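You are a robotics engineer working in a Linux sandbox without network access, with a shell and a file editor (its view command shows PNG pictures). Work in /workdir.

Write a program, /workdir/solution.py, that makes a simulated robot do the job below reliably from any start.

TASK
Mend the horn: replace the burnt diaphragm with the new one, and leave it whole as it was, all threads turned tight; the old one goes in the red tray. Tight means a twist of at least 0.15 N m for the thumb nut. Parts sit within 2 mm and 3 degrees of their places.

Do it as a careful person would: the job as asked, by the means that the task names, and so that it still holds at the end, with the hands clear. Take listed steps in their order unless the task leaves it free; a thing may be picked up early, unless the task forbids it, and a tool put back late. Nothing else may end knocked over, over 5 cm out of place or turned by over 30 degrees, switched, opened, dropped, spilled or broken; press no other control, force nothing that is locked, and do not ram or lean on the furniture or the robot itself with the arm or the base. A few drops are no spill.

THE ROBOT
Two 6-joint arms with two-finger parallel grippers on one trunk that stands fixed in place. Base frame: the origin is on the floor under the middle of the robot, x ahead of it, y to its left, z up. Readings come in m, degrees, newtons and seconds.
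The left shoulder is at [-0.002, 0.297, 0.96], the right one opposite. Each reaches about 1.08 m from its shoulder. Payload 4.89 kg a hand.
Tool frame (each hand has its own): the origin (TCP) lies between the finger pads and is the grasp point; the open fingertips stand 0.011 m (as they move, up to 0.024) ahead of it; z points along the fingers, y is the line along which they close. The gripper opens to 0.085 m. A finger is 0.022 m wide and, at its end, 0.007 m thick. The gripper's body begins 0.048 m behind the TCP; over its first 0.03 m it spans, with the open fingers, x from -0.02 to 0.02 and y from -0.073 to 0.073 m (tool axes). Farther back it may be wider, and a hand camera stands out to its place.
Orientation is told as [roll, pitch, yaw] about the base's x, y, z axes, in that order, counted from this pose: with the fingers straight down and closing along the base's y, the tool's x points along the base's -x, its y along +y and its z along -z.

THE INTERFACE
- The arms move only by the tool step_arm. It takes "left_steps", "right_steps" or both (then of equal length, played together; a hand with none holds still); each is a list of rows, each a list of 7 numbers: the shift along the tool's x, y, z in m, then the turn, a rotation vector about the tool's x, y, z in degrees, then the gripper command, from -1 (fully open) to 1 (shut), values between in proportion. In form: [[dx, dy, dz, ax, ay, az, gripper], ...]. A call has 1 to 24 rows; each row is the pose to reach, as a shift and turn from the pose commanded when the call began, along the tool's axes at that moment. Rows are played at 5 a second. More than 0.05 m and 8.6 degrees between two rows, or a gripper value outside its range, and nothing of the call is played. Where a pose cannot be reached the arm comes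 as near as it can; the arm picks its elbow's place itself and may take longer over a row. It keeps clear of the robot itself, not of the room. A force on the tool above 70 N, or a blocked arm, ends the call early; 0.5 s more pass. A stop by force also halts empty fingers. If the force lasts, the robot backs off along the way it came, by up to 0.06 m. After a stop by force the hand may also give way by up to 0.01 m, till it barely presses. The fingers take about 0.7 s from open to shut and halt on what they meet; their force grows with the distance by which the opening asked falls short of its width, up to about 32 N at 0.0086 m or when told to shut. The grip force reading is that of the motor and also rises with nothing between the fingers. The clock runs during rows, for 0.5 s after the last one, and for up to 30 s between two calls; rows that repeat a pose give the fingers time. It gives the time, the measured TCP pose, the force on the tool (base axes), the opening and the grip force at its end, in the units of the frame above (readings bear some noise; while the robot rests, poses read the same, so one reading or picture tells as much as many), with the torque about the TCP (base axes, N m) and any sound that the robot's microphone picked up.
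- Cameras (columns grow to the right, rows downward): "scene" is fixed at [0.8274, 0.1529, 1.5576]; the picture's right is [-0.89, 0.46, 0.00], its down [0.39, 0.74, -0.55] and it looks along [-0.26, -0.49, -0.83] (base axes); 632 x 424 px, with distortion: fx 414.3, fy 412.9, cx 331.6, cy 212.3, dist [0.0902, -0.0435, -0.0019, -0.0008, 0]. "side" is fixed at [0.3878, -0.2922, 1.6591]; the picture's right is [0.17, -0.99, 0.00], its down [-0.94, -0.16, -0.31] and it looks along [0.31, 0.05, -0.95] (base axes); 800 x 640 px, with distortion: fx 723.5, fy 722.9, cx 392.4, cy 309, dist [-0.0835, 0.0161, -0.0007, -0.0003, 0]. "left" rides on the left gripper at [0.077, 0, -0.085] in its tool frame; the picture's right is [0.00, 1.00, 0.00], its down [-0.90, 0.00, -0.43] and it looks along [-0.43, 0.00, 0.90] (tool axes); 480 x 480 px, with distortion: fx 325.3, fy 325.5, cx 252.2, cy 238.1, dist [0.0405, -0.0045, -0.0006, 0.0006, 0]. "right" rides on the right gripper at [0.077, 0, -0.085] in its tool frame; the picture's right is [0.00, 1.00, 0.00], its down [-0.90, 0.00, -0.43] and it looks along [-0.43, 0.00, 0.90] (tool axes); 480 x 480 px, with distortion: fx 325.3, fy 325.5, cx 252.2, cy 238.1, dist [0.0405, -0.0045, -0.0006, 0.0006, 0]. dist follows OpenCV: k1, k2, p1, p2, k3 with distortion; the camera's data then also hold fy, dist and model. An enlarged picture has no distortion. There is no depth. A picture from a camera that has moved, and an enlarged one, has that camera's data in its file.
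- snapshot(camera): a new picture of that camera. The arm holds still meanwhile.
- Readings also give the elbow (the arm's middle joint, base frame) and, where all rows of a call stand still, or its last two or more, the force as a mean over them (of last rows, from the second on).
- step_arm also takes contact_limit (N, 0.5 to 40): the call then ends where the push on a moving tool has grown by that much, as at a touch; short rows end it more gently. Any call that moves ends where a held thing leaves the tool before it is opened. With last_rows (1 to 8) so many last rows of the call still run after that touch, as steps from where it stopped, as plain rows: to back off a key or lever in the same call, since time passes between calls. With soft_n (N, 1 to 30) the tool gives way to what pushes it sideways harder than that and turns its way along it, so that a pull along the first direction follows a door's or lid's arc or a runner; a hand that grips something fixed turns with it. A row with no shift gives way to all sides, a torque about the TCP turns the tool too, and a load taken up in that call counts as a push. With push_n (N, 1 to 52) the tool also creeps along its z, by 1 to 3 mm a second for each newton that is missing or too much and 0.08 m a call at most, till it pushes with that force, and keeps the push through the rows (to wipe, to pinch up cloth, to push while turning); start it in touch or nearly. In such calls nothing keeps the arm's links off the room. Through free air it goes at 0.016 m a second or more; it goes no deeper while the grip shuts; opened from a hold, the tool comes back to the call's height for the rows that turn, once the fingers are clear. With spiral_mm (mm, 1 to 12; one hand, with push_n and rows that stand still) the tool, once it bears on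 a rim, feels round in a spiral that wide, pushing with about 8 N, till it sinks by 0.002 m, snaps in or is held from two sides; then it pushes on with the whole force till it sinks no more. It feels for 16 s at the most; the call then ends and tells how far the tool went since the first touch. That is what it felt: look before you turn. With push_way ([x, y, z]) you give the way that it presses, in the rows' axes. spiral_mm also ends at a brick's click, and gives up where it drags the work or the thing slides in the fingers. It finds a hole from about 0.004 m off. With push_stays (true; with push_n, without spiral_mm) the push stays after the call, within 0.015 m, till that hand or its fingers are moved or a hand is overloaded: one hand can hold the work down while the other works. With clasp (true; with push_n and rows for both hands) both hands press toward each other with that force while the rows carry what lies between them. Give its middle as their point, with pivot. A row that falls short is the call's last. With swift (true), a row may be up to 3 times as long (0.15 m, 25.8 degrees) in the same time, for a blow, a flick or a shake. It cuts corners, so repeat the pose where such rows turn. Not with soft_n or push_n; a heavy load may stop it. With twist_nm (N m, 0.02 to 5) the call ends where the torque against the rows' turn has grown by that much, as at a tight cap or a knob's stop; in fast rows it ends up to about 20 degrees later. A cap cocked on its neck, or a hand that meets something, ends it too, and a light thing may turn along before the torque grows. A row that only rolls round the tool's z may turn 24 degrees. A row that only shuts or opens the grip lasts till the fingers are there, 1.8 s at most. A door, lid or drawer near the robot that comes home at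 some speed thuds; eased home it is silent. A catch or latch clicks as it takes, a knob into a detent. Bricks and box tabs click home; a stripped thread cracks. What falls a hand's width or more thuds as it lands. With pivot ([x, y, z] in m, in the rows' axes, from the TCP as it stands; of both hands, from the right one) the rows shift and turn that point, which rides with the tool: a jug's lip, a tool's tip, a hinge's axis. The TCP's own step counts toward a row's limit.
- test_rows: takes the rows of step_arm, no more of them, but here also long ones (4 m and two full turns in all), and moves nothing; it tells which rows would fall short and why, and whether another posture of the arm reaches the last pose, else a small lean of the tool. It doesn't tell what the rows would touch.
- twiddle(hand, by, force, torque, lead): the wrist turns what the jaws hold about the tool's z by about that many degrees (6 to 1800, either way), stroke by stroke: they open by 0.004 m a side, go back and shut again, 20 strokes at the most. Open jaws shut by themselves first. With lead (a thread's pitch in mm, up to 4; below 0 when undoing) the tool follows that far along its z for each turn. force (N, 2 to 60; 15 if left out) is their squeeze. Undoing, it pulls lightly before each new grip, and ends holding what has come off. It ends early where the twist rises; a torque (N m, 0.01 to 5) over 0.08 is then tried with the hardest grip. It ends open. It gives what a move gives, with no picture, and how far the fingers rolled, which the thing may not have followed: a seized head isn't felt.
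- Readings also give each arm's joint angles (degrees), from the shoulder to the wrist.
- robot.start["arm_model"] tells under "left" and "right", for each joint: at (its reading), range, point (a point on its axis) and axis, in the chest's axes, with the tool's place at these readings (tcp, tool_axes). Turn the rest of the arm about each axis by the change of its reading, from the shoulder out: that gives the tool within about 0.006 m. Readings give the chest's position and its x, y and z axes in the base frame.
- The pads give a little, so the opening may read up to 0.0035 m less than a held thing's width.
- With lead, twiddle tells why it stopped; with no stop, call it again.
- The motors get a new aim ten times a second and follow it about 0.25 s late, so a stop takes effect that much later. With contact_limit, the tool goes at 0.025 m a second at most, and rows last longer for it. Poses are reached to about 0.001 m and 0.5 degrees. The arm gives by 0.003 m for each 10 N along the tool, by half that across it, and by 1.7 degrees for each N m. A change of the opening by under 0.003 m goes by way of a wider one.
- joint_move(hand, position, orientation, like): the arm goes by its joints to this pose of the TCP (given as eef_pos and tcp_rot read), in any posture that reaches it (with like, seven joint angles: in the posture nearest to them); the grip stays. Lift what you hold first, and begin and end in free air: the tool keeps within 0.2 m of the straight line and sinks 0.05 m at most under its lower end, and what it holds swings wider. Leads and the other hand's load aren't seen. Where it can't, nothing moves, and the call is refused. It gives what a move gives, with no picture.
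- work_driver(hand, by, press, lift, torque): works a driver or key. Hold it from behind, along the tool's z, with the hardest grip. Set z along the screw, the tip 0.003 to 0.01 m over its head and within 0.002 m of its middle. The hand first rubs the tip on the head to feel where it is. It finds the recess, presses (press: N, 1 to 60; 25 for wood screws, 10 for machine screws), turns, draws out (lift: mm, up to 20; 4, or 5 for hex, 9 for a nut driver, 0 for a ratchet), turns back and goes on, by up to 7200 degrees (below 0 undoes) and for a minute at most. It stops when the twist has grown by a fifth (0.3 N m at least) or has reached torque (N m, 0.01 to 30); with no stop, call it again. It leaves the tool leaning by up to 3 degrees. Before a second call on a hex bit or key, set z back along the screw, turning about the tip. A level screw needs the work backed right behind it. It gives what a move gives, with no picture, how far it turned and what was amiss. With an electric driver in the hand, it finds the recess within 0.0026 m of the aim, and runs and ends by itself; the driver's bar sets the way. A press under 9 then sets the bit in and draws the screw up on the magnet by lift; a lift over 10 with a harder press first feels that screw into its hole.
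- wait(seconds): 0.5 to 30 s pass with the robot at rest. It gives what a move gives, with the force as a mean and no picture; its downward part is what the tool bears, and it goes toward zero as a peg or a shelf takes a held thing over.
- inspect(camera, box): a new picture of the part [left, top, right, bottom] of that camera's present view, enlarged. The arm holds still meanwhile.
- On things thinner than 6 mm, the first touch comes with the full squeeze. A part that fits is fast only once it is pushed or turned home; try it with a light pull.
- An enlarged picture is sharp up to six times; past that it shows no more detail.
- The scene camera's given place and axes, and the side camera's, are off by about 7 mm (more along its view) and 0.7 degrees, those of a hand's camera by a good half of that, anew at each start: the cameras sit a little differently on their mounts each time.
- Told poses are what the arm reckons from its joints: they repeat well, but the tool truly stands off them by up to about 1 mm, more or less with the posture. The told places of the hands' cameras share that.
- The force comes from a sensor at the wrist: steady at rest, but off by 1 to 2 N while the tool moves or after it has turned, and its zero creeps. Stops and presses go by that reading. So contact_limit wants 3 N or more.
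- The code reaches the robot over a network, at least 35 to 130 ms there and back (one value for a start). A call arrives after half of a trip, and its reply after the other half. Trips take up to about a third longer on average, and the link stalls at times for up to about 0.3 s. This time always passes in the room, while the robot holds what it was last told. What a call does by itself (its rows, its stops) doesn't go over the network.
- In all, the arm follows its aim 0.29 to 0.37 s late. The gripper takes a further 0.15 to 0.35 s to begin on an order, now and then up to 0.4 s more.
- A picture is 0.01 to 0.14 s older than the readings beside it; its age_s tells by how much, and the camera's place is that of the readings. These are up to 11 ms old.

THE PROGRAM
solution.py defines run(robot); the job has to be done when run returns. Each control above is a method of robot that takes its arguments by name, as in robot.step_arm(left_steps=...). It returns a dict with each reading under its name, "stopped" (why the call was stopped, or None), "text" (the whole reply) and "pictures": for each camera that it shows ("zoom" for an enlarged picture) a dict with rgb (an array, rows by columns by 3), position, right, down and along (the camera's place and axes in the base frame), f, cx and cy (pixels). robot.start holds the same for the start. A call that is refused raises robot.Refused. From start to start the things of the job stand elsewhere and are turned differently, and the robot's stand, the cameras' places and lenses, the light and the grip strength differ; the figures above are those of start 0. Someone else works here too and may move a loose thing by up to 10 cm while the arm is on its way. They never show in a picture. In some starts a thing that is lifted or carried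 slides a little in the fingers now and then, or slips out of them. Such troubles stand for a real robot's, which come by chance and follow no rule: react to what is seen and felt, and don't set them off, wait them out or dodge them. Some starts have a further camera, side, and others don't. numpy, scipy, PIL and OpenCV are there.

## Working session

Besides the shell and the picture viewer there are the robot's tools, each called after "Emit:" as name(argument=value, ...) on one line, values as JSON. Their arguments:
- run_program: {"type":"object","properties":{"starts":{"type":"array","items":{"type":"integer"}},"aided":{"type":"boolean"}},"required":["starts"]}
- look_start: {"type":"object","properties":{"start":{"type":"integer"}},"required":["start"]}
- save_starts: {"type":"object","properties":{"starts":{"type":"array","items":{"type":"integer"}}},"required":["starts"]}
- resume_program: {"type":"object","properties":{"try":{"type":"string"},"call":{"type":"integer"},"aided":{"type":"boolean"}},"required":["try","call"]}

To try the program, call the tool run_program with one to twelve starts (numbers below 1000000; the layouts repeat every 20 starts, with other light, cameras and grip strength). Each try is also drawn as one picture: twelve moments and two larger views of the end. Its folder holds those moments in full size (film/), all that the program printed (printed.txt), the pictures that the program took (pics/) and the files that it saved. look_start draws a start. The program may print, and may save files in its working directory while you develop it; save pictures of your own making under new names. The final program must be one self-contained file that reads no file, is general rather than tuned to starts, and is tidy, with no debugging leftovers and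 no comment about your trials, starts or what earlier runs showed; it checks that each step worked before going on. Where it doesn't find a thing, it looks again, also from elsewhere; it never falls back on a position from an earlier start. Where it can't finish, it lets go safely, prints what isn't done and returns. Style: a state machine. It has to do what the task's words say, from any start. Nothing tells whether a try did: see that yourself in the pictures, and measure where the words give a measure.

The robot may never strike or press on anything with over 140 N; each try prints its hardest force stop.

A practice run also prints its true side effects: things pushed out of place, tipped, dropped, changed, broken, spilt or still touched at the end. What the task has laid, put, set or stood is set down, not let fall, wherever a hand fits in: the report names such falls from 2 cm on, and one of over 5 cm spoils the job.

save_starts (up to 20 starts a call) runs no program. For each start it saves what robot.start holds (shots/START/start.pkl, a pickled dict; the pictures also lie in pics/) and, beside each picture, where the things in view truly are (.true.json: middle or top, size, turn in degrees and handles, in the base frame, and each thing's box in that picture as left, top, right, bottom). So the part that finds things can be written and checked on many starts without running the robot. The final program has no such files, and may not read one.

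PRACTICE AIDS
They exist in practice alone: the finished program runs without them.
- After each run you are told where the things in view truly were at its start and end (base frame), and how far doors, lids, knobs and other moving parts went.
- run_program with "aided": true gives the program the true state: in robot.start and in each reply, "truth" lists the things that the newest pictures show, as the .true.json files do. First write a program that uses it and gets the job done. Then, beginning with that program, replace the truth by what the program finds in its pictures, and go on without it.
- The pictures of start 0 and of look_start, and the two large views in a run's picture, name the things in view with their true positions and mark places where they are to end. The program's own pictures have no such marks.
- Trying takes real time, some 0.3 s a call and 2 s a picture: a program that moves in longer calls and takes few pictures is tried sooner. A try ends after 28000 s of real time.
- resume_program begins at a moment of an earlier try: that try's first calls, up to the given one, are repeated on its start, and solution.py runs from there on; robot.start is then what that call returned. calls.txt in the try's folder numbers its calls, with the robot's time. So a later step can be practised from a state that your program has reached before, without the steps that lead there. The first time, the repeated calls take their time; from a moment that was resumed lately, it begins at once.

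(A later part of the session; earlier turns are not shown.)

```bash
cd /workdir; cat dev/part_head.py dev/part_arm.py
```

```text
"""Mends the horn driver: nuts off, cover off, burnt diaphragm to the tray, new one in, cover on, nuts tight.

One arm does the work, guided by its own hand camera; the other arm is parked.
Poses are in metres and degrees in the base frame; the parts' drawings are in millimetres.
"""
import itertools
from collections import namedtuple

import cv2
import numpy as np
from scipy.optimize import least_squares
from scipy.spatial.transform import Rotation

MM = 0.001
UP = np.array([0.0, 0.0, 1.0])
FINGERS_DOWN = np.diag([-1.0, 1.0, -1.0])


class Setback(Exception):
    """A step did not work and has to be taken up again."""


# ---------------------------------------------------------------- geometry

def turn(vector):
    return Rotation.from_rotvec(np.asarray(vector, float), degrees=True).as_matrix()


def turn_z(angle):
    return turn([0.0, 0.0, angle])


def turn_vector(matrix):
    return Rotation.from_matrix(matrix).as_rotvec(degrees=True)


def wrap(angle, period=360.0):
    return (angle + period / 2) % period - period / 2


def bearing(vector):
    return float(np.degrees(np.arctan2(vector[1], vector[0])))


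def heading(angle):
    return turn_z(angle)[:, 0]


def gap(a, b):
    """Level distance between two points."""
    return float(np.hypot(a[0] - b[0], a[1] - b[1]))


def swing_to(axis):
    """The shortest turn that takes the vertical to this axis."""
    normal = np.cross(UP, axis)
    size = np.linalg.norm(normal)
    return normal / size * np.degrees(np.arctan2(size, axis[2])) if size > 1e-9 else np.array([0.0, 180.0 * (axis[2] < 0), 0.0])


class Pose:
    """A place p with axes R (columns); a @ b takes b from a's axes to the outer frame."""

    def __init__(self, p, R=np.eye(3)):
        self.p, self.R = np.array(p, float), np.array(R, float)

    def __matmul__(self, other):
        return Pose(self.p + self.R @ other.p, self.R @ other.R)

    def inverse(self):
        return Pose(-self.R.T @ self.p, self.R.T)

    def apply(self, points):
        return np.asarray(points) @ self.R.T + self.p

    def shifted(self, vector):
        return Pose(self.p + vector, self.R)

    def raised(self, height):
        return self.shifted(height * UP)

    def turned(self, matrix, pivot):
        return Pose(pivot + matrix @ (self.p - pivot), matrix @ self.R)

    @property
    def tilt(self):
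        return float(np.degrees(np.arccos(np.clip(self.R[2, 2], -1, 1))))

    @property
    def yaw(self):
        return bearing((turn(swing_to(self.R[:, 2])).T @ self.R)[:, 0])


def fingertip(opening):
    """How far the fingertips stand ahead of the TCP at this opening."""
    link = 0.057
    return 0.011 + link * (np.sqrt(1 - (opening / 2 / link - 0.1) ** 2) - 0.766)


# ---------------------------------------------------------------- one arm

class Arm:
    """Moves one arm, keeps track of its commanded pose, and takes its hand camera's pictures."""

    FULL_OPENING = 0.085
    MAX_ROWS = 24
    ROLL_RANGE = 158.0
    LINKS, SIDE_STEP, WRIST, HAND = 0.805, 0.127, 0.1, 0.242

    def __init__(self, robot, side):
        self.robot, self.side = robot, side
        self.reply = robot.start
        self.base = np.array(robot.start["chest position"]) + robot.start["arm_model"][side]["point"][0]
        self.outboard = 1 if side == "left" else -1
        self.aim = self.pose
        self.asked_opening = self.opening
        self.mount = np.zeros(6)
        self.lens = robot.start["pictures"][side]
        self.camera_in_hand = self.pose.inverse() @ View(self.lens).told

    def reading(self, name):
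        return self.reply[f"{self.side}_{name}"]

    @property
    def pose(self):
        return Pose(self.reading("eef_pos"), Rotation.from_euler("xyz", self.reading("tcp_rot"), degrees=True).as_matrix() @ FINGERS_DOWN)

    @property
    def opening(self):
        return self.reading("grip_width")

    def distance(self, point):
        return gap(point, self.base)

    def easy_yaw(self, point):
        """The hand's yaw over this point with the wrist in the middle of its range."""
        return bearing(point - self.base) + self.outboard * np.degrees(np.arcsin(min(1.0, self.SIDE_STEP / self.distance(point))))

    def reaches(self, pose):
        flange = pose.p - self.HAND * pose.R[:, 2]
        forward = heading(self.easy_yaw(flange))
        lean = np.arctan2(pose.R[:, 2] @ forward, -pose.R[2, 2])
        out = (flange - self.base) @ forward - self.WRIST * np.cos(lean)
        return np.hypot(out, flange[2] - self.base[2] - self.WRIST * np.sin(lean)) < self.LINKS

    def pose_at(self, point, yaw, offset=(0, 0, 0), lean=0.0):
        """The pose that has the point at this offset in the tool's axes, leaning outward no more than the reach asks."""
        across = heading(self.easy_yaw(point) - 90)
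        for more in range(0, 47, 2):
            axes = turn(across * (lean + more)) @ turn_z(yaw) @ FINGERS_DOWN
            pose = Pose(point - axes @ offset, axes)
            if self.reaches(pose):
                return pose
        raise Setback("a place is out of reach")

    def within_reach(self, pose):
        """This pose, drawn in toward the shoulder as far as needed."""
        inward = -heading(bearing(pose.p - self.base))
        return next((p for p in (pose.shifted(k * 0.005 * inward) for k in range(60)) if self.reaches(p)), pose)

    def send(self, poses, openings=None, **limits):
        """Plays up to 24 poses; tells whether the call was stopped."""
        openings = openings or [self.asked_opening] * len(poses)
        back = self.aim.inverse()
        rows = [[*(back @ pose).p, *turn_vector((back @ pose).R), np.clip(1 - 2 * opening / self.FULL_OPENING, -1, 1)]
                for pose, opening in zip(poses, openings)]
        self.reply = self.robot.step_arm(**{f"{self.side}_steps": np.round(rows, 6).tolist()}, **limits)
        self.asked_opening = openings[-1]
        stop = self.reply["stopped"]
        if "out of reach" in self.reply["text"]:
            note(self.reply["text"].split("\n")[-1])  # DEV
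            self.aim = self.pose
            raise Setback("the arm fell short of a pose")
        if stop and "asked" not in stop:
            self.aim = self.pose
            raise Setback(stop)
        self.aim = self.nearest_on([self.aim, *poses]) if stop else poses[-1]
        if "push_n" in limits:
            self.aim = Pose(self.pose.p, self.aim.R)
        return bool(stop)

    def nearest_on(self, path):
        """The pose along a path that is nearest to the measured one."""
        measured = self.pose
        poses = [Pose(a.p + share * (b.p - a.p), turn(share * turn_vector(b.R @ a.R.T)) @ a.R)
                 for a, b in zip(path, path[1:]) for share in np.linspace(0, 1, 11)]
        return min(poses, key=lambda q: np.sum(((q.p - measured.p) / MM) ** 2) + np.sum(turn_vector(q.R @ measured.R.T) ** 2))

    def play(self, poses, **limits):
        return any(self.send(poses[i:i + self.MAX_ROWS], **limits) for i in range(0, len(poses), self.MAX_ROWS))

    def line_to(self, goal, step):
        """Poses along the straight line to the goal, the wrist rolling the way that its range allows."""
        def split(pose):
            upright = Pose(pose.p, pose.R @ FINGERS_DOWN)
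            easy = self.easy_yaw(pose.p)
            return np.r_[pose.p, swing_to(upright.R[:, 2]), easy + wrap(upright.yaw - easy)]

        start, change = split(self.aim), split(goal) - split(self.aim)
        count = max(np.linalg.norm(change[:3]) / step, (np.linalg.norm(change[3:6]) + abs(change[6])) / 8.0, 1)
        stations = start + np.linspace(0, 1, int(np.ceil(count)) + 1)[1:, None] * change
        return [Pose(s[:3], turn(s[3:6]) @ turn_z(s[6]) @ FINGERS_DOWN) for s in stations]

    def move(self, goal, opening=None, step=0.035):
        """A move through free air; what is measured at its end corrects the tracked aim."""
        if opening is not None:
            self.asked_opening = opening
        far = np.linalg.norm(goal.p - self.aim.p) > 0.003
        self.play(self.line_to(goal, step) + [goal])
        if far:
            measured = self.pose
            self.aim = Pose((self.aim.p + measured.p) / 2, turn(turn_vector(measured.R @ self.aim.R.T) / 2) @ self.aim.R)

    def feel(self, goal, step=0.001, force=4.0):
        """Moves toward the goal; tells whether it touched something on the way."""
        return self.play(self.line_to(goal, step), contact_limit=force)

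    def travel(self, goal, level, opening=None):
        """Up to the level, across, and down to the goal."""
        if gap(goal.p, self.aim.p) > 0.012 or np.linalg.norm(turn_vector(goal.R @ self.aim.R.T)) > 10:
            if self.aim.p[2] < level - 0.003:
                self.move(self.within_reach(self.aim.raised(level - self.aim.p[2])))
            if goal.p[2] < level - 0.003:
                self.move(self.within_reach(goal.raised(level - goal.p[2])), opening)
        self.move(goal, opening)

    def grip(self, opening):
        self.send([self.aim] * 3, [opening] * 3)

    def revolution(self, angle, rise, pivot=None):
        """Poses that turn the hand about an upright axis, anticlockwise from above, rising as they go."""
        upright = self.aim.R[2, 2] < -np.cos(np.radians(1.0))
        axis = -self.aim.R[:, 2] if upright else UP
        pivot = self.aim.p if pivot is None else pivot
        shares = np.linspace(0, 1, int(np.ceil(abs(angle) / (23.0 if upright else 8.0))) + 1)[1:]
        return [self.aim.turned(turn(axis * angle * share), pivot).raised(rise * share) for share in shares]

    def roll_at(self, pose):
        """The hand's yaw counted from the middle of the wrist's range."""
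        return wrap(Pose(pose.p, pose.R @ FINGERS_DOWN).yaw - self.easy_yaw(pose.p))

    @property
    def roll(self):
        return self.roll_at(self.aim)

    def view(self, picture):
        return View(picture, self.mount, self.pose, self.opening)

    def snapshot(self):
        return self.view(self.robot.snapshot(camera=self.side)["pictures"][self.side])

    def close_up(self, points, margin):
        """An enlarged picture of these points and a margin (mm) round them."""
        view = View(self.lens)
        view.told = self.pose @ self.camera_in_hand
        view.set_mount(self.mount)
        pixels, size = view.project(points), view.rgb.shape[0]
        half = np.ptp(pixels, axis=0).max() / 2 + margin * view.scale(points).max()
        half = float(np.clip(half, size / 12, size / 2))
        middle = np.clip((pixels.min(0) + pixels.max(0)) / 2, half, size - half)
        box = [int(v) for v in (*(middle - half), *(middle + half))]
        return self.view(self.robot.inspect(camera=self.side, box=box)["pictures"]["zoom"])
```

```bash
cd /workdir; cat dev/part_vision.py
```

```text
# ---------------------------------------------------------------- colours

def tints(rgb):
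    """Red against blue, and red plus blue against green, both independent of brightness."""
    r, g, b = np.moveaxis(np.log(rgb + 6.0), -1, 0)
    return r - b, r + b - 2 * g


def green(rgb):
    warm, pink = tints(rgb)
    return (pink < -0.18) & (np.abs(warm) < 0.35)


def blue(rgb):
    warm, pink = tints(rgb)
    return (warm < -0.24) & (pink > -0.14)


def brass(rgb):
    warm, pink = tints(rgb)
    return (warm > 0.4) & (pink < -0.38) | (warm > 0.15) & (pink < -0.12) & (rgb[..., 1] > 225)


def brown(rgb):
    warm, pink = tints(rgb)
    return (warm > 0.3) & (pink > -0.45) & (pink < 0.3)


def red(rgb):
    warm, pink = tints(rgb)
    return (warm > 0.4) & (pink > 0.35)


def steel(rgb):
    warm, pink = tints(rgb)
    return (np.abs(warm) < 0.35) & (np.abs(pink) < 0.18) & (rgb.max(-1) > 50)


def dark(rgb):
    return rgb.max(-1) < 85


def anything(rgb):
    return np.ones(rgb.shape[:-1], bool)


def unlike(*tests):
    return lambda rgb: ~np.any([test(rgb) for test in tests], axis=0)


# ---------------------------------------------------------------- the parts

# A circular edge about the part's z; it shows on the side given, between the colours given.
Rim = namedtuple("Rim", "x z radius inside outside side", defaults=(anything, anything, "all"))
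# An upright cylinder that hides what lies behind it.
Solid = namedtuple("Solid", "x foot top radius")
# A ring-shaped patch of one colour at a height, for the rough search.
Patch = namedtuple("Patch", "z inner outer colour")


class Shape:
    """Points along a part's rims, for laying its drawing over a picture."""

    def __init__(self, rims, solids=()):
        self.rims, self.solids = list(rims), list(solids)
        counts = [int(np.clip(2.5 * rim.radius, 20, 90)) for rim in self.rims]
        self.owner = np.repeat(np.arange(len(counts)), counts)
        angle = np.concatenate([np.arange(n) * 2 * np.pi / n for n in counts])
        self.outward = np.column_stack([np.cos(angle), np.sin(angle), 0 * angle])
        x, z, radius = np.array([rim[:3] for rim in self.rims], float)[self.owner].T
        self.points = (np.column_stack([x, 0 * x, z]) + radius[:, None] * self.outward) * MM
        self.side = np.array([rim.side for rim in self.rims])[self.owner]
        self.in_sight = sum({"all": 1.0, "near": 0.5, "far": 0.5, "flank": 0.13}[side] for side in self.side)

    def moved(self, x, z):
        return Shape([r._replace(x=r.x + x, z=r.z + z) for r in self.rims],
                     [Solid(s.x + x, s.foot + z, s.top + z, s.radius) for s in self.solids])

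    def __add__(self, other):
        return Shape(self.rims + other.rims, self.solids + other.solids)

    def hull(self, margin):
        """Solids that hide all of the part and a margin (mm) round it."""
        discs = [Solid(rim.x, rim.z, rim.z, rim.radius) for rim in self.rims]
        return [solid._replace(radius=solid.radius + margin) for solid in self.solids + discs]


BENCH_GUESS = 0.72
PLATE_TOP, RECESS_FLOOR, COVER_TOP, STUD_TOP, NUT_HEIGHT = 63, 58, 67, 81, 32
STUDS = (42, -42)
THREAD_PITCH, THREAD_LENGTH = 1.0, 6.6

NUT = Shape([Rim(0, 32, 11.05, brass), Rim(0, 32, 3.25, dark, brass), Rim(0, 0, 6.5)],
            [Solid(0, 20, 32, 12), Solid(0, 0, 20, 6.2)])
COVER_BODY = Shape([Rim(0, 3.8, 52, blue, unlike(blue), "far"), Rim(0, 0, 52, blue, unlike(blue), "near"),
                    Rim(0, 20.4, 28, blue, blue, "near")], [Solid(0, 4, 21, 27.7)])
COVER_HOLES = Shape([Rim(x, 3.8, 3.5, anything, blue) for x in STUDS])
DIAPHRAGM = Shape([Rim(0, 14, 23, unlike(green)), Rim(0, 14, 19, anything, unlike(green))], [Solid(0, 0, 14, 23)])
PLATE = Shape([Rim(0, PLATE_TOP, 52, steel)])
STUD = Shape([Rim(0, STUD_TOP, 2.05, steel), Rim(0, 79.6, 3, unlike(blue), anything, "far")]
             + [Rim(0, z, 3, unlike(blue), anything, "flank") for z in (69, 71, 73, 75, 77, 79)])
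HORN_CLOSED = COVER_BODY.moved(0, PLATE_TOP)
HORN_WHOLE = HORN_CLOSED + NUT.moved(STUDS[0], COVER_TOP) + NUT.moved(STUDS[1], COVER_TOP)

HORN_PATCHES = [Patch(6, 60, 76, brown), Patch(0, 86, 98, green), Patch(65, 0, 50, unlike(green, brown))]
NUT_PATCHES = [Patch(32, 0, 2.2, dark), Patch(32, 4.5, 10, brass), Patch(32, 20, 26, unlike(brass))]
COVER_PATCHES = [Patch(4, 0, 50, blue), Patch(4, 58, 66, unlike(blue))]
NEW_PATCHES = [Patch(14, 0, 22, steel), Patch(14, 17, 23, steel), Patch(7, 32, 42, green)]
OLD_PATCHES = [Patch(14, 0, 22, brown), Patch(7, 32, 42, unlike(brown))]
TRAY_PATCHES = [Patch(15, 0, 56, red), Patch(15, 84, 96, unlike(red))]


# ---------------------------------------------------------------- pictures

class View:
    """A picture with its camera; mount corrects the camera's told place (mm) and axes (degrees)."""

    def __init__(self, picture, mount=np.zeros(6), tool=None, opening=0.0):
        self.rgb = cv2.GaussianBlur(picture["rgb"].astype(np.float32), (0, 0), 0.8)
        axes = np.column_stack([picture[key] for key in ("right", "down", "along")])
        self.told = Pose(picture["position"], Rotation.from_matrix(axes).as_matrix())
        self.focal = np.array([picture["f"], picture.get("fy", picture["f"])])
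        self.centre = np.array([picture["cx"], picture["cy"]])
        self.dist = np.array(picture.get("dist", np.zeros(5)), float)
        self.tool, self.opening = tool, opening
        self.blockers = []
        self.set_mount(mount)

    def set_mount(self, mount):
        self.camera = self.told @ Pose(mount[:3] * MM, turn(mount[3:]))

    def project(self, points):
        q = (np.asarray(points) - self.camera.p) @ self.camera.R
        depth = np.maximum(q[..., 2], 0.01)
        x, y = np.clip(q[..., 0] / depth, -1.5, 1.5), np.clip(q[..., 1] / depth, -1.5, 1.5)
        k1, k2, p1, p2, k3 = self.dist
        r2 = x * x + y * y
        k = 1 + r2 * (k1 + r2 * (k2 + r2 * k3))
        bent = [x * k + 2 * p1 * x * y + p2 * (r2 + 2 * x * x), y * k + p1 * (r2 + 2 * y * y) + 2 * p2 * x * y]
        return np.stack(bent, -1) * self.focal + self.centre

    def scale(self, points):
        """Pixels to the millimetre at these points."""
        return self.focal[0] * MM / ((points - self.camera.p) @ self.camera.R[:, 2])

    def sample(self, pixels):
        pixels = pixels.astype(np.float32)
        return cv2.remap(self.rgb, pixels[..., 0], pixels[..., 1], cv2.INTER_LINEAR, borderMode=cv2.BORDER_REPLICATE)

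    def shows(self, points, blockers=()):
        """Which points lie in the picture, not behind the gripper or a known part."""
        pixels = self.project(points)
        seen = np.all((pixels > 3) & (pixels < np.array(self.rgb.shape[1::-1]) - 4), axis=-1)
        if self.tool is not None:
            tip, half = fingertip(self.opening), self.opening / 2
            for z in np.r_[tip + 0.001, np.arange(0.015, -0.07, -0.007)]:
                x, y, between = self.crossing(points, self.tool, z)
                inner = half - 0.001 if z > -0.045 else -1.0
                outer = half + 0.012 if z > 0.01 else 0.076
                seen &= ~(between & (np.abs(x) < (0.013 if z > -0.01 else 0.023)) & (np.abs(y) > inner) & (np.abs(y) < outer))
        for pose, solids in [*self.blockers, *blockers]:
            for solid in solids:
                for z in np.unique(np.linspace(solid.foot, solid.top, 4)):
                    x, y, between = self.crossing(points, pose, z * MM)
                    seen &= ~(between & (np.hypot(x - solid.x * MM, y) < solid.radius * MM))
        return seen

    def crossing(self, points, frame, z):
        """Where the sight lines to these points cross the level z of a frame, and whether in front of them."""
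        inverse = frame.inverse()
        eye, points = inverse.apply(self.camera.p), inverse.apply(points)
        drop = points[..., 2] - eye[2]
        share = (z - eye[2]) / np.where(np.abs(drop) < 1e-6, 1e-6, drop)
        x, y = (eye[i] + share * (points[..., i] - eye[i]) for i in range(2))
        return x, y, (share > 0) & (share < 0.995)


def level_grid(centre, reach, step):
    """Points on a level square about a centre."""
    ticks = np.arange(-reach, reach + step / 2, step)
    x, y = np.meshgrid(ticks, ticks, indexing="ij")
    return np.stack([x, y, 0 * x], -1) + centre


def rough_search(view, patches, centre, reach, least=0.25):
    """Places within reach of centre, on its level, where the picture shows these patches; best first."""
    largest = max(patch.outer for patch in patches) * MM
    step = max(largest / 40, reach / 250)
    grid = level_grid(centre, reach + largest, step)
    score = np.ones(grid.shape[:2], np.float32)
    for patch in patches:
        points = grid + patch.z * MM * UP
        seen = view.shows(points)
        radius = np.linalg.norm(level_grid(np.zeros(3), np.ceil(patch.outer * MM / step) * step, step), axis=-1) / MM
        kernel = ((radius >= patch.inner) & (radius <= patch.outer)).astype(np.float32)
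        kernel /= max(kernel.sum(), 1)
        hit = seen & patch.colour(view.sample(view.project(points)))
        hits, shown = (cv2.filter2D(m.astype(np.float32), -1, kernel, borderType=cv2.BORDER_CONSTANT) for m in (hit, seen))
        score *= np.maximum(hits, 0) / np.maximum(shown, 0.7)
    score = cv2.GaussianBlur(score, (0, 0), 1.0)
    score[np.linalg.norm(grid - centre, axis=-1) > reach] = 0
    found = []
    while score.max() > least and len(found) < 4:
        point = grid[np.unravel_index(score.argmax(), score.shape)]
        found.append((point, float(score.max())))
        score[np.linalg.norm(grid - point, axis=-1) < largest] = 0
    return found


def best_hints(views, patches, centre, reach, least=0.25):
    """What the rough search finds in any of these views; best first, each place once."""
    hints = sorted((hint for view in views for hint in rough_search(view, patches, centre, reach, least)), key=lambda hint: -hint[1])
    return [hint for i, hint in enumerate(hints) if all(gap(hint[0], other[0]) > 0.04 for other in hints[:i])]


def tray_outline(view, point):
    """Middle and bearing of the long side of the red tray about this point, or None."""
    grid = level_grid(point, 0.11, MM)
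    rim = grid + 0.025 * UP
    mask = (red(view.sample(view.project(rim))) & view.shows(rim)).astype(np.uint8)
    _, labels, stats, _ = cv2.connectedComponentsWithStats(cv2.morphologyEx(mask, cv2.MORPH_OPEN, np.ones((3, 3))))
    if len(stats) < 2:
        return None
    largest = 1 + stats[1:, cv2.CC_STAT_AREA].argmax()
    corners = cv2.boxPoints(cv2.minAreaRect((grid[labels == largest][:, :2] / MM).astype(np.float32)))
    short, long = sorted([corners[1] - corners[0], corners[2] - corners[1]], key=np.linalg.norm)
    if abs(np.linalg.norm(long) - 120) > 20 or abs(np.linalg.norm(short) - 100) > 20:
        return None
    return Pose([*corners.mean(0) * MM, point[2]], turn_z(bearing(long)))


def visible_points(view, shape, pose):
    points = pose.apply(shape.points)
    sight = ((view.camera.p - points) @ pose.R)[:, :2]
    facing = np.sum(shape.outward[:, :2] * sight, axis=1) / (np.linalg.norm(sight, axis=1) + 1e-9)
    wanted = np.select([shape.side == "near", shape.side == "far", shape.side == "flank"],
                       [facing > 0, facing <= 0, np.abs(facing) < 0.2], True)
    return np.flatnonzero(wanted & view.shows(points, [(pose, shape.solids)]))


def rim_pixels(view, shape, which, places, axes):
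    """Pixels of the rim points and the outward normals there, for one or many poses."""
    def project(local):
        return view.project(local @ np.swapaxes(axes, -1, -2) + places[..., None, :])

    points, outward = shape.points[which], shape.outward[which]
    pixels = project(points)
    along = project(points + 1e-4 * np.cross(UP, outward)) - pixels
    normal = np.stack([along[..., 1], -along[..., 0]], -1) / (np.linalg.norm(along, axis=-1, keepdims=True) + 1e-12)
    sign = np.sign(np.sum(normal * (project(points + 1e-4 * outward) - pixels), axis=-1, keepdims=True))
    return pixels, normal * sign


def edge_evidence(view, shape, which, pixels, normal, span):
    """Contrast across the rims at these pixels (last axis: rim points), and whether the colours are right."""
    inner, outer = view.sample(pixels - span * normal), view.sample(pixels + span * normal)
    contrast = np.linalg.norm(inner - outer, axis=-1)
    inner, outer = view.sample(pixels - (span + 1.5) * normal), view.sample(pixels + (span + 1.5) * normal)
    right = np.zeros(contrast.shape, bool)
    for index, rim in enumerate(shape.rims):
        own = shape.owner[which] == index
        right[:, own] = rim.inside(inner[:, own]) & rim.outside(outer[:, own])
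    return contrast, right


def nudged(pose, steps, frame):
    """Places and axes of a pose after steps (shift in mm, turn in degrees) along a frame's axes."""
    steps = np.asarray(steps, float)
    return pose.p + steps[..., :3] @ frame.T * MM, turn(steps[..., 3:] @ frame.T) @ pose.R


def scan(view, shape, pose, ranges, frame=np.eye(3)):
    """The pose on a grid about this one whose rims lie best on edges; ranges: {coordinate: (reach, step)}."""
    which = visible_points(view, shape, pose)
    if len(which) < 10:
        return pose
    ticks = [np.arange(-ranges[i][0], ranges[i][0] + 1e-6, ranges[i][1]) if i in ranges else [0.0] for i in range(6)]
    steps = np.array(list(itertools.product(*ticks)))
    weight = np.bincount(shape.owner)[shape.owner[which]] ** -0.5
    span = max(1.2, 0.4 * float(view.scale(pose.p)))
    scores = []
    for batch in np.array_split(steps, 1 + len(steps) // 1000):
        pixels, normal = rim_pixels(view, shape, which, *nudged(pose, batch, frame))
        contrast, right = edge_evidence(view, shape, which, pixels, normal, span)
        scores.append((right * contrast / (contrast + 25)) @ weight)
    return Pose(*nudged(pose, steps[np.concatenate(scores).argmax()], frame))


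def find_edges(view, shape, pose, width):
    """For each visible rim point the edge within width (mm) of it: point, pixel, normal, scale, found."""
    which = visible_points(view, shape, pose)
    if not len(which):
        return which, np.zeros((0, 2)), np.zeros((0, 2)), np.zeros(0), np.zeros(0, bool)
    pixels, normal = rim_pixels(view, shape, which, pose.p, pose.R)
    scale = view.scale(pose.apply(shape.points[which]))
    ticks = np.linspace(-1, 1, 25)
    reach = width * scale + 1.0
    contrast, right = edge_evidence(view, shape, which, pixels + (ticks[:, None] * reach)[..., None] * normal, normal, 1.2)
    peak = right[1:-1] & (contrast[1:-1] >= contrast[:-2]) & (contrast[1:-1] >= contrast[2:])
    merit = peak * contrast[1:-1] * np.exp(-ticks[1:-1, None] ** 2)
    best, column = merit.argmax(0) + 1, np.arange(len(which))
    before, top, after = (contrast[best + k, column] for k in (-1, 0, 1))
    shift = ticks[best] + np.clip((after - before) / (2 * (2 * top - before - after) + 1e-6), -1, 1) * (ticks[1] - ticks[0])
    return which, pixels + (shift * reach)[:, None] * normal, normal, scale, merit.max(0) > 5


def fit(views, shape, pose, spread, frame=np.eye(3), mount=None):
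    """Lays a shape over the edges in the views; spread tells how far each coordinate may be off.

    Gives the pose and the share of visible rim points that lie on an edge. A mount is refined in place.
    """
    spread = np.maximum(np.r_[spread, [] if mount is None else [3, 3, 3, 0.5, 0.5, 0.5]], 1e-4)
    first_mount = None if mount is None else mount.copy()

    def settle(x):
        if mount is not None:
            mount[:] = first_mount + x[6:]
            for view in views:
                view.set_mount(mount)
        return Pose(*nudged(pose, x[:6], frame))

    def misses(x):
        points = settle(x).apply(shape.points)
        return np.concatenate([(np.sum((view.project(points[which]) - pixels) * normal, axis=1) / scale)[found]
                               for view, (which, pixels, normal, scale, found) in zip(views, edges)])

    x = np.zeros(len(spread))
    for width in (1.2, 0.8, 0.5, 0.4):
        edges = [find_edges(view, shape, settle(x), width) for view in views]
        for _ in range(3):
            miss = misses(x)
            slope = np.column_stack([(misses(x + 0.01 * unit) - miss) / 0.01 for unit in np.eye(len(x))])
            weight = 1 / (1 + (miss / (0.3 * width)) ** 2) / 0.25 ** 2
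            x -= np.linalg.solve(slope.T * weight @ slope + np.diag(spread ** -2), slope.T * weight @ miss + x / spread ** 2)
    visible = sum(len(edge[0]) for edge in edges)
    share = np.sum(np.abs(misses(x)) < 0.3) / max(visible, 0.35 * shape.in_sight * len(views))
    return settle(x), float(share)


def nut_pair(view, horn):
    """The two nuts' tops on the closed horn near this point, or None."""
    found = rough_search(view, NUT_PATCHES, horn + COVER_TOP * MM * UP, 0.075)
    for (a, _), (b, _) in itertools.combinations(found, 2):
        if abs(gap(a, b) - 0.084) < 0.014:
            return np.array([a, b]) + NUT_HEIGHT * MM * UP
    return None


def calibrate(views, horn):
    """The hand camera's mount and the whole horn's pose from views of it all round, and the quality of the fit."""
    tops = np.array([[x, 0, COVER_TOP + NUT_HEIGHT] for x in STUDS]) * MM
    sightings = []
    for view in views:
        pair = nut_pair(view, horn.p)
        if pair is not None:
            pair = pair if (pair[0] - pair[1]) @ horn.R[:, 0] > 0 else pair[::-1]
            sightings.append((view, view.project(pair), view.scale(pair)[:, None]))
    if len(sightings) < 4:
        return np.zeros(6), horn, 0.0

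    def settle(x):
        for view in views:
            view.set_mount(x[:6])
        return Pose(horn.p + x[6:9] * MM, turn_z(x[9]) @ horn.R)

    def misses(x):
        points = settle(x).apply(tops)
        return np.concatenate([((view.project(points) - pixels) / scale).ravel() for view, pixels, scale in sightings]
                              + [0.4 * x[:6] / [4, 4, 8, 0.5, 0.5, 0.5]])

    x = least_squares(misses, np.zeros(10), loss="soft_l1").x
    mount = x[:6].copy()
    pose, share = fit(views, HORN_WHOLE, settle(x), [5, 5, 5, 0, 0, 3], mount=mount)
    return mount, pose, share
```

```bash
cd /workdir; sed -n 1,330p dev/part_job.py
```

```text
# ---------------------------------------------------------------- things on the bench

class Part:
    """A loose part: how it looks, how it is gripped (mm), and where it was last seen."""

    def __init__(self, name, shape, patches, width, opening, tip_height, room):
        self.name, self.shape, self.patches = name, shape, patches
        self.width, self.opening, self.tip_height, self.room = (value * MM for value in (width, opening, tip_height, room))
        self.pose = None
        self.in_hand = None


class BenchMap:
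    """Where the bench has been seen bare."""

    STEP = 0.004

    def __init__(self, centre):
        self.points = level_grid(centre, 0.6, self.STEP)
        self.bare = np.zeros(self.points.shape[:2], bool)

    def update(self, view):
        seen = view.shows(self.points)
        bare = green(view.sample(view.project(self.points))) | ~seen
        bare = cv2.morphologyEx(bare.astype(np.uint8), cv2.MORPH_CLOSE, np.ones((3, 3))) > 0
        self.bare[seen] = bare[seen]

    def distances(self, point):
        return np.linalg.norm((self.points - point)[..., :2], axis=-1)

    def occupy(self, point, radius):
        self.bare[self.distances(point) < radius] = False

    def room(self):
        return cv2.distanceTransform(self.bare.astype(np.uint8), cv2.DIST_L2, 5) * self.STEP

    def room_at(self, point):
        return self.room().flat[self.distances(point).argmin()]

    def clutter(self, point, yaw, radius):
        """How much stands where the fingers and the camera would come, gripping at this point with this yaw."""
        local = (self.points[~self.bare] - point) @ turn_z(yaw)
        x, y = local[:, 0], np.abs(local[:, 1])
        fingers = (np.abs(x) < 0.022) & (y < 0.078) & (np.hypot(x, y) > radius + 0.012)
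        camera = (x < -0.045) & (x > -0.11) & (y < 0.035)
        return fingers.sum() + 0.2 * camera.sum()


# ---------------------------------------------------------------- the job

class Job:
    CARRY_HEIGHT = 0.16
    SURVEY_HEIGHT = 0.32
    ENOUGH_EDGES = 0.6
    TIGHT, AIMED_TWIST = 0.17, 0.23

    def __init__(self, robot):
        self.robot = robot
        self.arms = [Arm(robot, "left"), Arm(robot, "right")]
        self.arm = None
        self.bench = BENCH_GUESS
        self.map = None
        self.horn = None
        self.nuts = [Part(f"thumb nut {k + 1}", NUT, NUT_PATCHES, 23.4, 38, 19.5, 55) for k in range(2)]
        self.cover = Part("back cover", COVER_BODY + COVER_HOLES, COVER_PATCHES, 56, 70, 7, 82)
        self.old = Part("burnt diaphragm", DIAPHRAGM, OLD_PATCHES, 46, 60, 6.8, 70)
        self.new = Part("new diaphragm", DIAPHRAGM, NEW_PATCHES, 46, 60, 6.8, 70)
        self.mounted = {self.cover, self.old, *self.nuts}
        self.held = None
        self.tray = None

    # ---- looking

    def on_bench(self, point):
        return np.array([point[0], point[1], self.bench])

    def travel(self, goal, opening=None):
        self.arm.travel(goal, self.bench + self.CARRY_HEIGHT, opening)

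    def with_blockers(self, view):
        if self.held:
            view.blockers.append((self.arm.pose @ self.held.in_hand, self.held.shape.hull(2.5)))
        return view

    def snapshot(self):
        view = self.with_blockers(self.arm.snapshot())
        if self.map:
            self.map.update(view)
        return view

    def close_up(self, shape, pose, margin=9):
        return self.arm.close_up(pose.apply(shape.points), margin)

    def overlook(self, point, height):
        """A picture from above with the point well in view."""
        point = self.on_bench(point)
        self.travel(self.arm.pose_at(point, self.arm.easy_yaw(point), (0.02, 0, height)))
        return self.snapshot()

    def outlooks(self):
        """Places round the horn from which to look over the bench."""
        easy = self.arm.easy_yaw(self.horn.p)
        return [self.horn.p + reach * heading(easy + angle) for reach, angle in ((0.22, 100), (0.1, 180), (0.22, -100))]

    def fixed_views(self):
        for camera in ("scene", "side"):
            if camera in self.robot.start["pictures"]:
                yield View(self.robot.snapshot(camera=camera)["pictures"][camera])

    def sightings(self, patches, near=None):
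        """Likely places of a thing, in ever wider looks: near its last place, where the fixed cameras see it, all round."""
        def places():
            if near is not None:
                yield near
            yield from (point for point, _ in best_hints(self.fixed_views(), patches, self.horn.p, 0.6)[:3])
            yield from self.outlooks()

        for place in places():
            if self.arm.distance(place) < 1.1:
                view = self.overlook(place, self.SURVEY_HEIGHT)
                yield from (point for point, _ in rough_search(view, patches, self.on_bench(place), 0.25, 0.35)[:2])

    def measure(self, part, guess):
        """The pose of a part standing near the guess, from a close-up; None if it isn't there."""
        view = self.close_up(part.shape, guess)
        if part is self.cover:
            pose, _ = fit([view], COVER_BODY, scan(view, COVER_BODY, guess, {0: (7, 0.7), 1: (7, 0.7)}), [2, 2, 0.2, 0, 0, 0])
            pose = scan(view, COVER_HOLES + Shape(COVER_BODY.rims[2:], COVER_BODY.solids), pose, {5: (90, 0.5)})
        else:
            pose = scan(view, part.shape, guess, {0: (7, 0.5), 1: (7, 0.5)})
        pose, share = fit([view], part.shape, pose, [2, 2, 0.2, 0, 0, 2 * (part is self.cover)])
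        note("   measure", part.name, pose, share, view=view, draw=[(part.shape, pose)])  # DEV
        return pose if share > self.ENOUGH_EDGES else None

    def horn_shapes(self):
        """The horn's round body and its two studs or nuts, as it now is."""
        body = HORN_CLOSED if self.cover in self.mounted else PLATE
        first, second = (NUT.moved(x, COVER_TOP) if nut in self.mounted else STUD.moved(x, 0) for nut, x in zip(self.nuts, STUDS))
        return body, first + second

    def measure_horn(self, yaw_reach):
        """Brings the horn's pose up to date from a close-up; gives the view, or None if it isn't there."""
        body, posts = self.horn_shapes()
        view = self.with_blockers(self.close_up(body + posts, self.horn))
        pose, share = fit([view], body, scan(view, body, self.horn, {0: (7, 0.7), 1: (7, 0.7)}), [2, 2, 0.2, 0, 0, 0])
        pose = scan(view, posts, pose, {5: (yaw_reach, 0.4)})
        pose, _ = fit([view], body + posts, pose, [1, 1, 0.2, 0, 0, 1])
        _, post_share = fit([view], posts, pose, [0.5, 0.5, 0, 0, 0, 0.5])
        note("   horn", pose, share, post_share, view=view, draw=[(body + posts, pose)])  # DEV
        if share < self.ENOUGH_EDGES or post_share < 0.25:
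            return None
        self.horn = Pose(self.on_bench(pose.p), pose.R)
        return view

    def look_at_horn(self, viewpoint, opening=None):
        """Measures the horn from viewpoint(), a pose that goes with the horn's; searches for it if it has been moved."""
        self.travel(viewpoint(), opening)
        view = self.measure_horn(8)
        if view:
            return view
        for point in self.sightings(HORN_PATCHES, self.horn.p):
            self.horn = Pose(point, self.horn.R)
            self.travel(self.arm.pose_at(point, self.arm.easy_yaw(point), (0.04, 0, 0.25)))
            if self.measure_horn(90):
                self.travel(viewpoint(), opening)
                view = self.measure_horn(8)
                if view:
                    return view
        raise Setback("the horn was not found")

    def seat_of(self, part):
        """Where a part belongs on the horn."""
        if part in self.nuts:
            return self.horn @ Pose(np.array([STUDS[self.nuts.index(part)], 0, COVER_TOP]) * MM)
        return self.horn.raised((PLATE_TOP if part is self.cover else RECESS_FLOOR) * MM)

    def across_studs(self, pose):
        """The hand's yaw that closes the fingers across the line of the studs."""
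        easy = self.arm.easy_yaw(pose.p)
        return easy + wrap(pose.yaw - easy, 180)

    # ---- handling

    def grip_pose(self, part, pose, yaw):
        """The hand's pose for gripping an upright part, the fingertips clear of what it stands on."""
        tip = (0, 0, fingertip(part.width))
        return self.arm.pose_at(pose.p + part.tip_height * UP, yaw, tip)

    def hover_pose(self, part, pose, yaw, height=0.045):
        return self.arm.within_reach(self.grip_pose(part, pose, yaw).raised(height))

    def close_on(self, part, pose, yaw):
        """Lowers the open fingers round a part and shuts them."""
        goal = self.grip_pose(part, pose, yaw)
        self.arm.move(goal.raised(0.022), part.opening)
        if self.arm.feel(goal, step=0.004, force=5):
            self.arm.move(goal.raised(0.03))
            raise Setback(f"the fingers met something beside the {part.name}")
        self.arm.grip(0.0)
        if abs(self.arm.opening - part.width) > 0.003:
            self.let_go(part)
            raise Setback(f"the fingers missed the {part.name}")
        part.pose = pose

    def lift(self, part, height):
        """Takes up the gripped part; tells whether it came free."""
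        start = self.arm.aim
        part.in_hand = self.arm.pose.inverse() @ part.pose
        part.in_hand.p[1] = 0.0
        if self.arm.feel(start.raised(height), step=0.002, force=8):
            self.arm.move(start)
            return False
        self.held = part
        self.mounted.discard(part)
        self.check_hold()
        return True

    def check_hold(self):
        if abs(self.arm.opening - self.held.width) > 0.004:
            raise Setback(f"the {self.held.name} has left the fingers")

    def measure_hold(self):
        """Finds how the held part now sits between the fingers."""
        self.check_hold()
        part = self.held
        view = self.close_up(part.shape, self.arm.pose @ part.in_hand)
        tool = self.arm.pose
        expected = tool @ part.in_hand
        roll = 1.0 * (part is self.cover)
        pose = scan(view, part.shape, expected, {0: (3, 0.4), 1: (1.2, 0.4)}, tool.R)
        free, free_share = fit([view], part.shape, pose, [3, 1, 3, 0.3, 5, roll], tool.R)
        pose, share = fit([view], part.shape, pose, [1, 1, 0.2, 0, 0, roll], tool.R)
        note("   hold", part.name, "expected", part.in_hand, "tight", tool.inverse() @ pose, share, "free", tool.inverse() @ free, free_share, view=view, draw=[(part.shape, pose)])  # DEV
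        if share < self.ENOUGH_EDGES or share < free_share - 0.08:
            pose = scan(view, part.shape, expected, {0: (10, 0.6), 2: (8, 2), 4: (20, 4)}, tool.R)
            pose, share = fit([view], part.shape, pose, [3, 1, 3, 0.3, 5, 3 * roll], tool.R)
            note("   SLID", tool.inverse() @ pose, share, view=view, draw=[(part.shape, pose)])  # DEV
        if share < self.ENOUGH_EDGES:
            raise Setback(f"the {part.name} cannot be made out in the fingers")
        part.in_hand = tool.inverse() @ pose

    def holding_at(self, point, yaw):
        """The hand's pose that stands the held part upright on this point."""
        axes = turn_z(yaw) @ FINGERS_DOWN
        axes = turn(swing_to(axes @ self.held.in_hand.R[:, 2])).T @ axes
        return Pose(point - axes @ self.held.in_hand.p, axes)

    def let_go(self, part):
        """Opens the fingers and draws them up clear of the part."""
        if self.held:
            part.pose, self.held = self.arm.pose @ part.in_hand, None
        self.arm.grip(part.opening)
        self.arm.move(self.arm.within_reach(self.arm.aim.raised(0.045)), step=0.015)

    def touch_down(self, goal, above):
        """Lowers the hand from above the goal until it bears on something; gives the height left."""
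        self.arm.move(goal.raised(above), step=0.015)
        self.check_hold()
        self.arm.feel(goal.raised(-0.005), step=0.0012)
        left = self.arm.pose.p[2] - goal.p[2]
        note("   touch", round(left / MM, 1), "xy off", np.round((self.arm.pose.p - goal.p)[:2] / MM, 1), self.arm.reading("ft_force"))  # DEV
        return left

    def insert(self, goal, depth, play):
        """Feeds the held part down into its seat, which takes it by depth, trying round about if it lands on the rim."""
        offsets = [np.zeros(3)] + [play * heading(angle) for angle in (0, 180, 90, 270)]
        for offset in offsets:
            left = self.touch_down(goal.shifted(offset), depth + 0.004)
            for _ in range(3):
                if 0.0015 < left < depth - 0.0012:
                    self.arm.feel(goal.shifted(offset).raised(-0.003), step=0.0012, force=7)
                    left = self.arm.pose.p[2] - goal.p[2]
                    note("   push on", round(left / MM, 1))  # DEV
            self.check_hold()
            if left <= 0.0015:
                return
            self.arm.move(self.arm.aim.raised(depth + 0.004 - left), step=0.004)
        raise Setback(f"the {self.held.name} does not go into its seat")

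    def free_spot(self, part):
        """A bare place on the bench with room round it, near the horn and in easy reach."""
        from_horn, from_arm = self.map.distances(self.horn.p), self.map.distances(self.arm.base)
        room = self.map.room()
        cost = from_horn - 1.5 * np.minimum(room, part.room + 0.03)
        cost[(room < part.room) | (from_horn < 0.15) | (from_arm > 0.8) | (from_arm < 0.42)] = np.inf
        kept = self.free_spot(self.cover) if part in self.nuts and self.cover in self.mounted else None
        if kept is not None:
            cost[self.map.distances(kept) < self.cover.room + 0.03] += 1.0
        return self.map.points[np.unravel_index(cost.argmin(), cost.shape)] if np.isfinite(cost.min()) else None

    def find(self, part):
        """Finds a part standing on the bench and hovers over it; gives its pose and the yaw to grip it with."""
        def guesses():
            if part.pose is not None:
                yield part.pose
            axes = np.eye(3) if part.pose is None else turn_z(part.pose.yaw)
            yield from (Pose(point, axes) for point in self.sightings(part.patches, part.pose and part.pose.p))

        for guess in guesses():
            guess = Pose(self.on_bench(guess.p), turn_z(guess.yaw))
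            if any(other is not part and other.pose and gap(other.pose.p, guess.p) < 0.015 for other in self.nuts):
                continue
            self.travel(self.hover_pose(part, guess, self.grip_yaw(part, guess)), part.opening)
            pose = self.measure(part, guess)
            if pose:
                return pose, self.grip_yaw(part, pose)
        raise Setback(f"the {part.name} was not found")

    def grip_yaw(self, part, pose):
        if part is self.cover:
            return self.across_studs(pose)
        easy = self.arm.easy_yaw(pose.p)
        if self.arm.distance(pose.p) > 0.86:
            return easy
        return min((easy + more for more in range(-90, 91, 15)),
                   key=lambda yaw: self.map.clutter(pose.p, yaw, part.width / 2) + 0.1 * abs(yaw - easy))

    # ---- the states

    def find_horn(self):
        centre = np.array([0.65, 0.0, self.bench])
        views = [View(picture) for picture in self.robot.start["pictures"].values()]
        places = [point for point, _ in best_hints(views, HORN_PATCHES, centre, 0.75)[:2]] + [centre + [0, y, 0] for y in (-0.3, 0.0, 0.3)]
        for place in places:
            self.choose_arm(place)
            view = self.overlook(place, self.SURVEY_HEIGHT)
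            for point, _ in rough_search(view, HORN_PATCHES, place, 0.25):
                pair = nut_pair(view, point)
                if pair is not None:
                    self.horn = Pose(self.on_bench(pair.mean(0)), turn_z(bearing(pair[0] - pair[1])))
```

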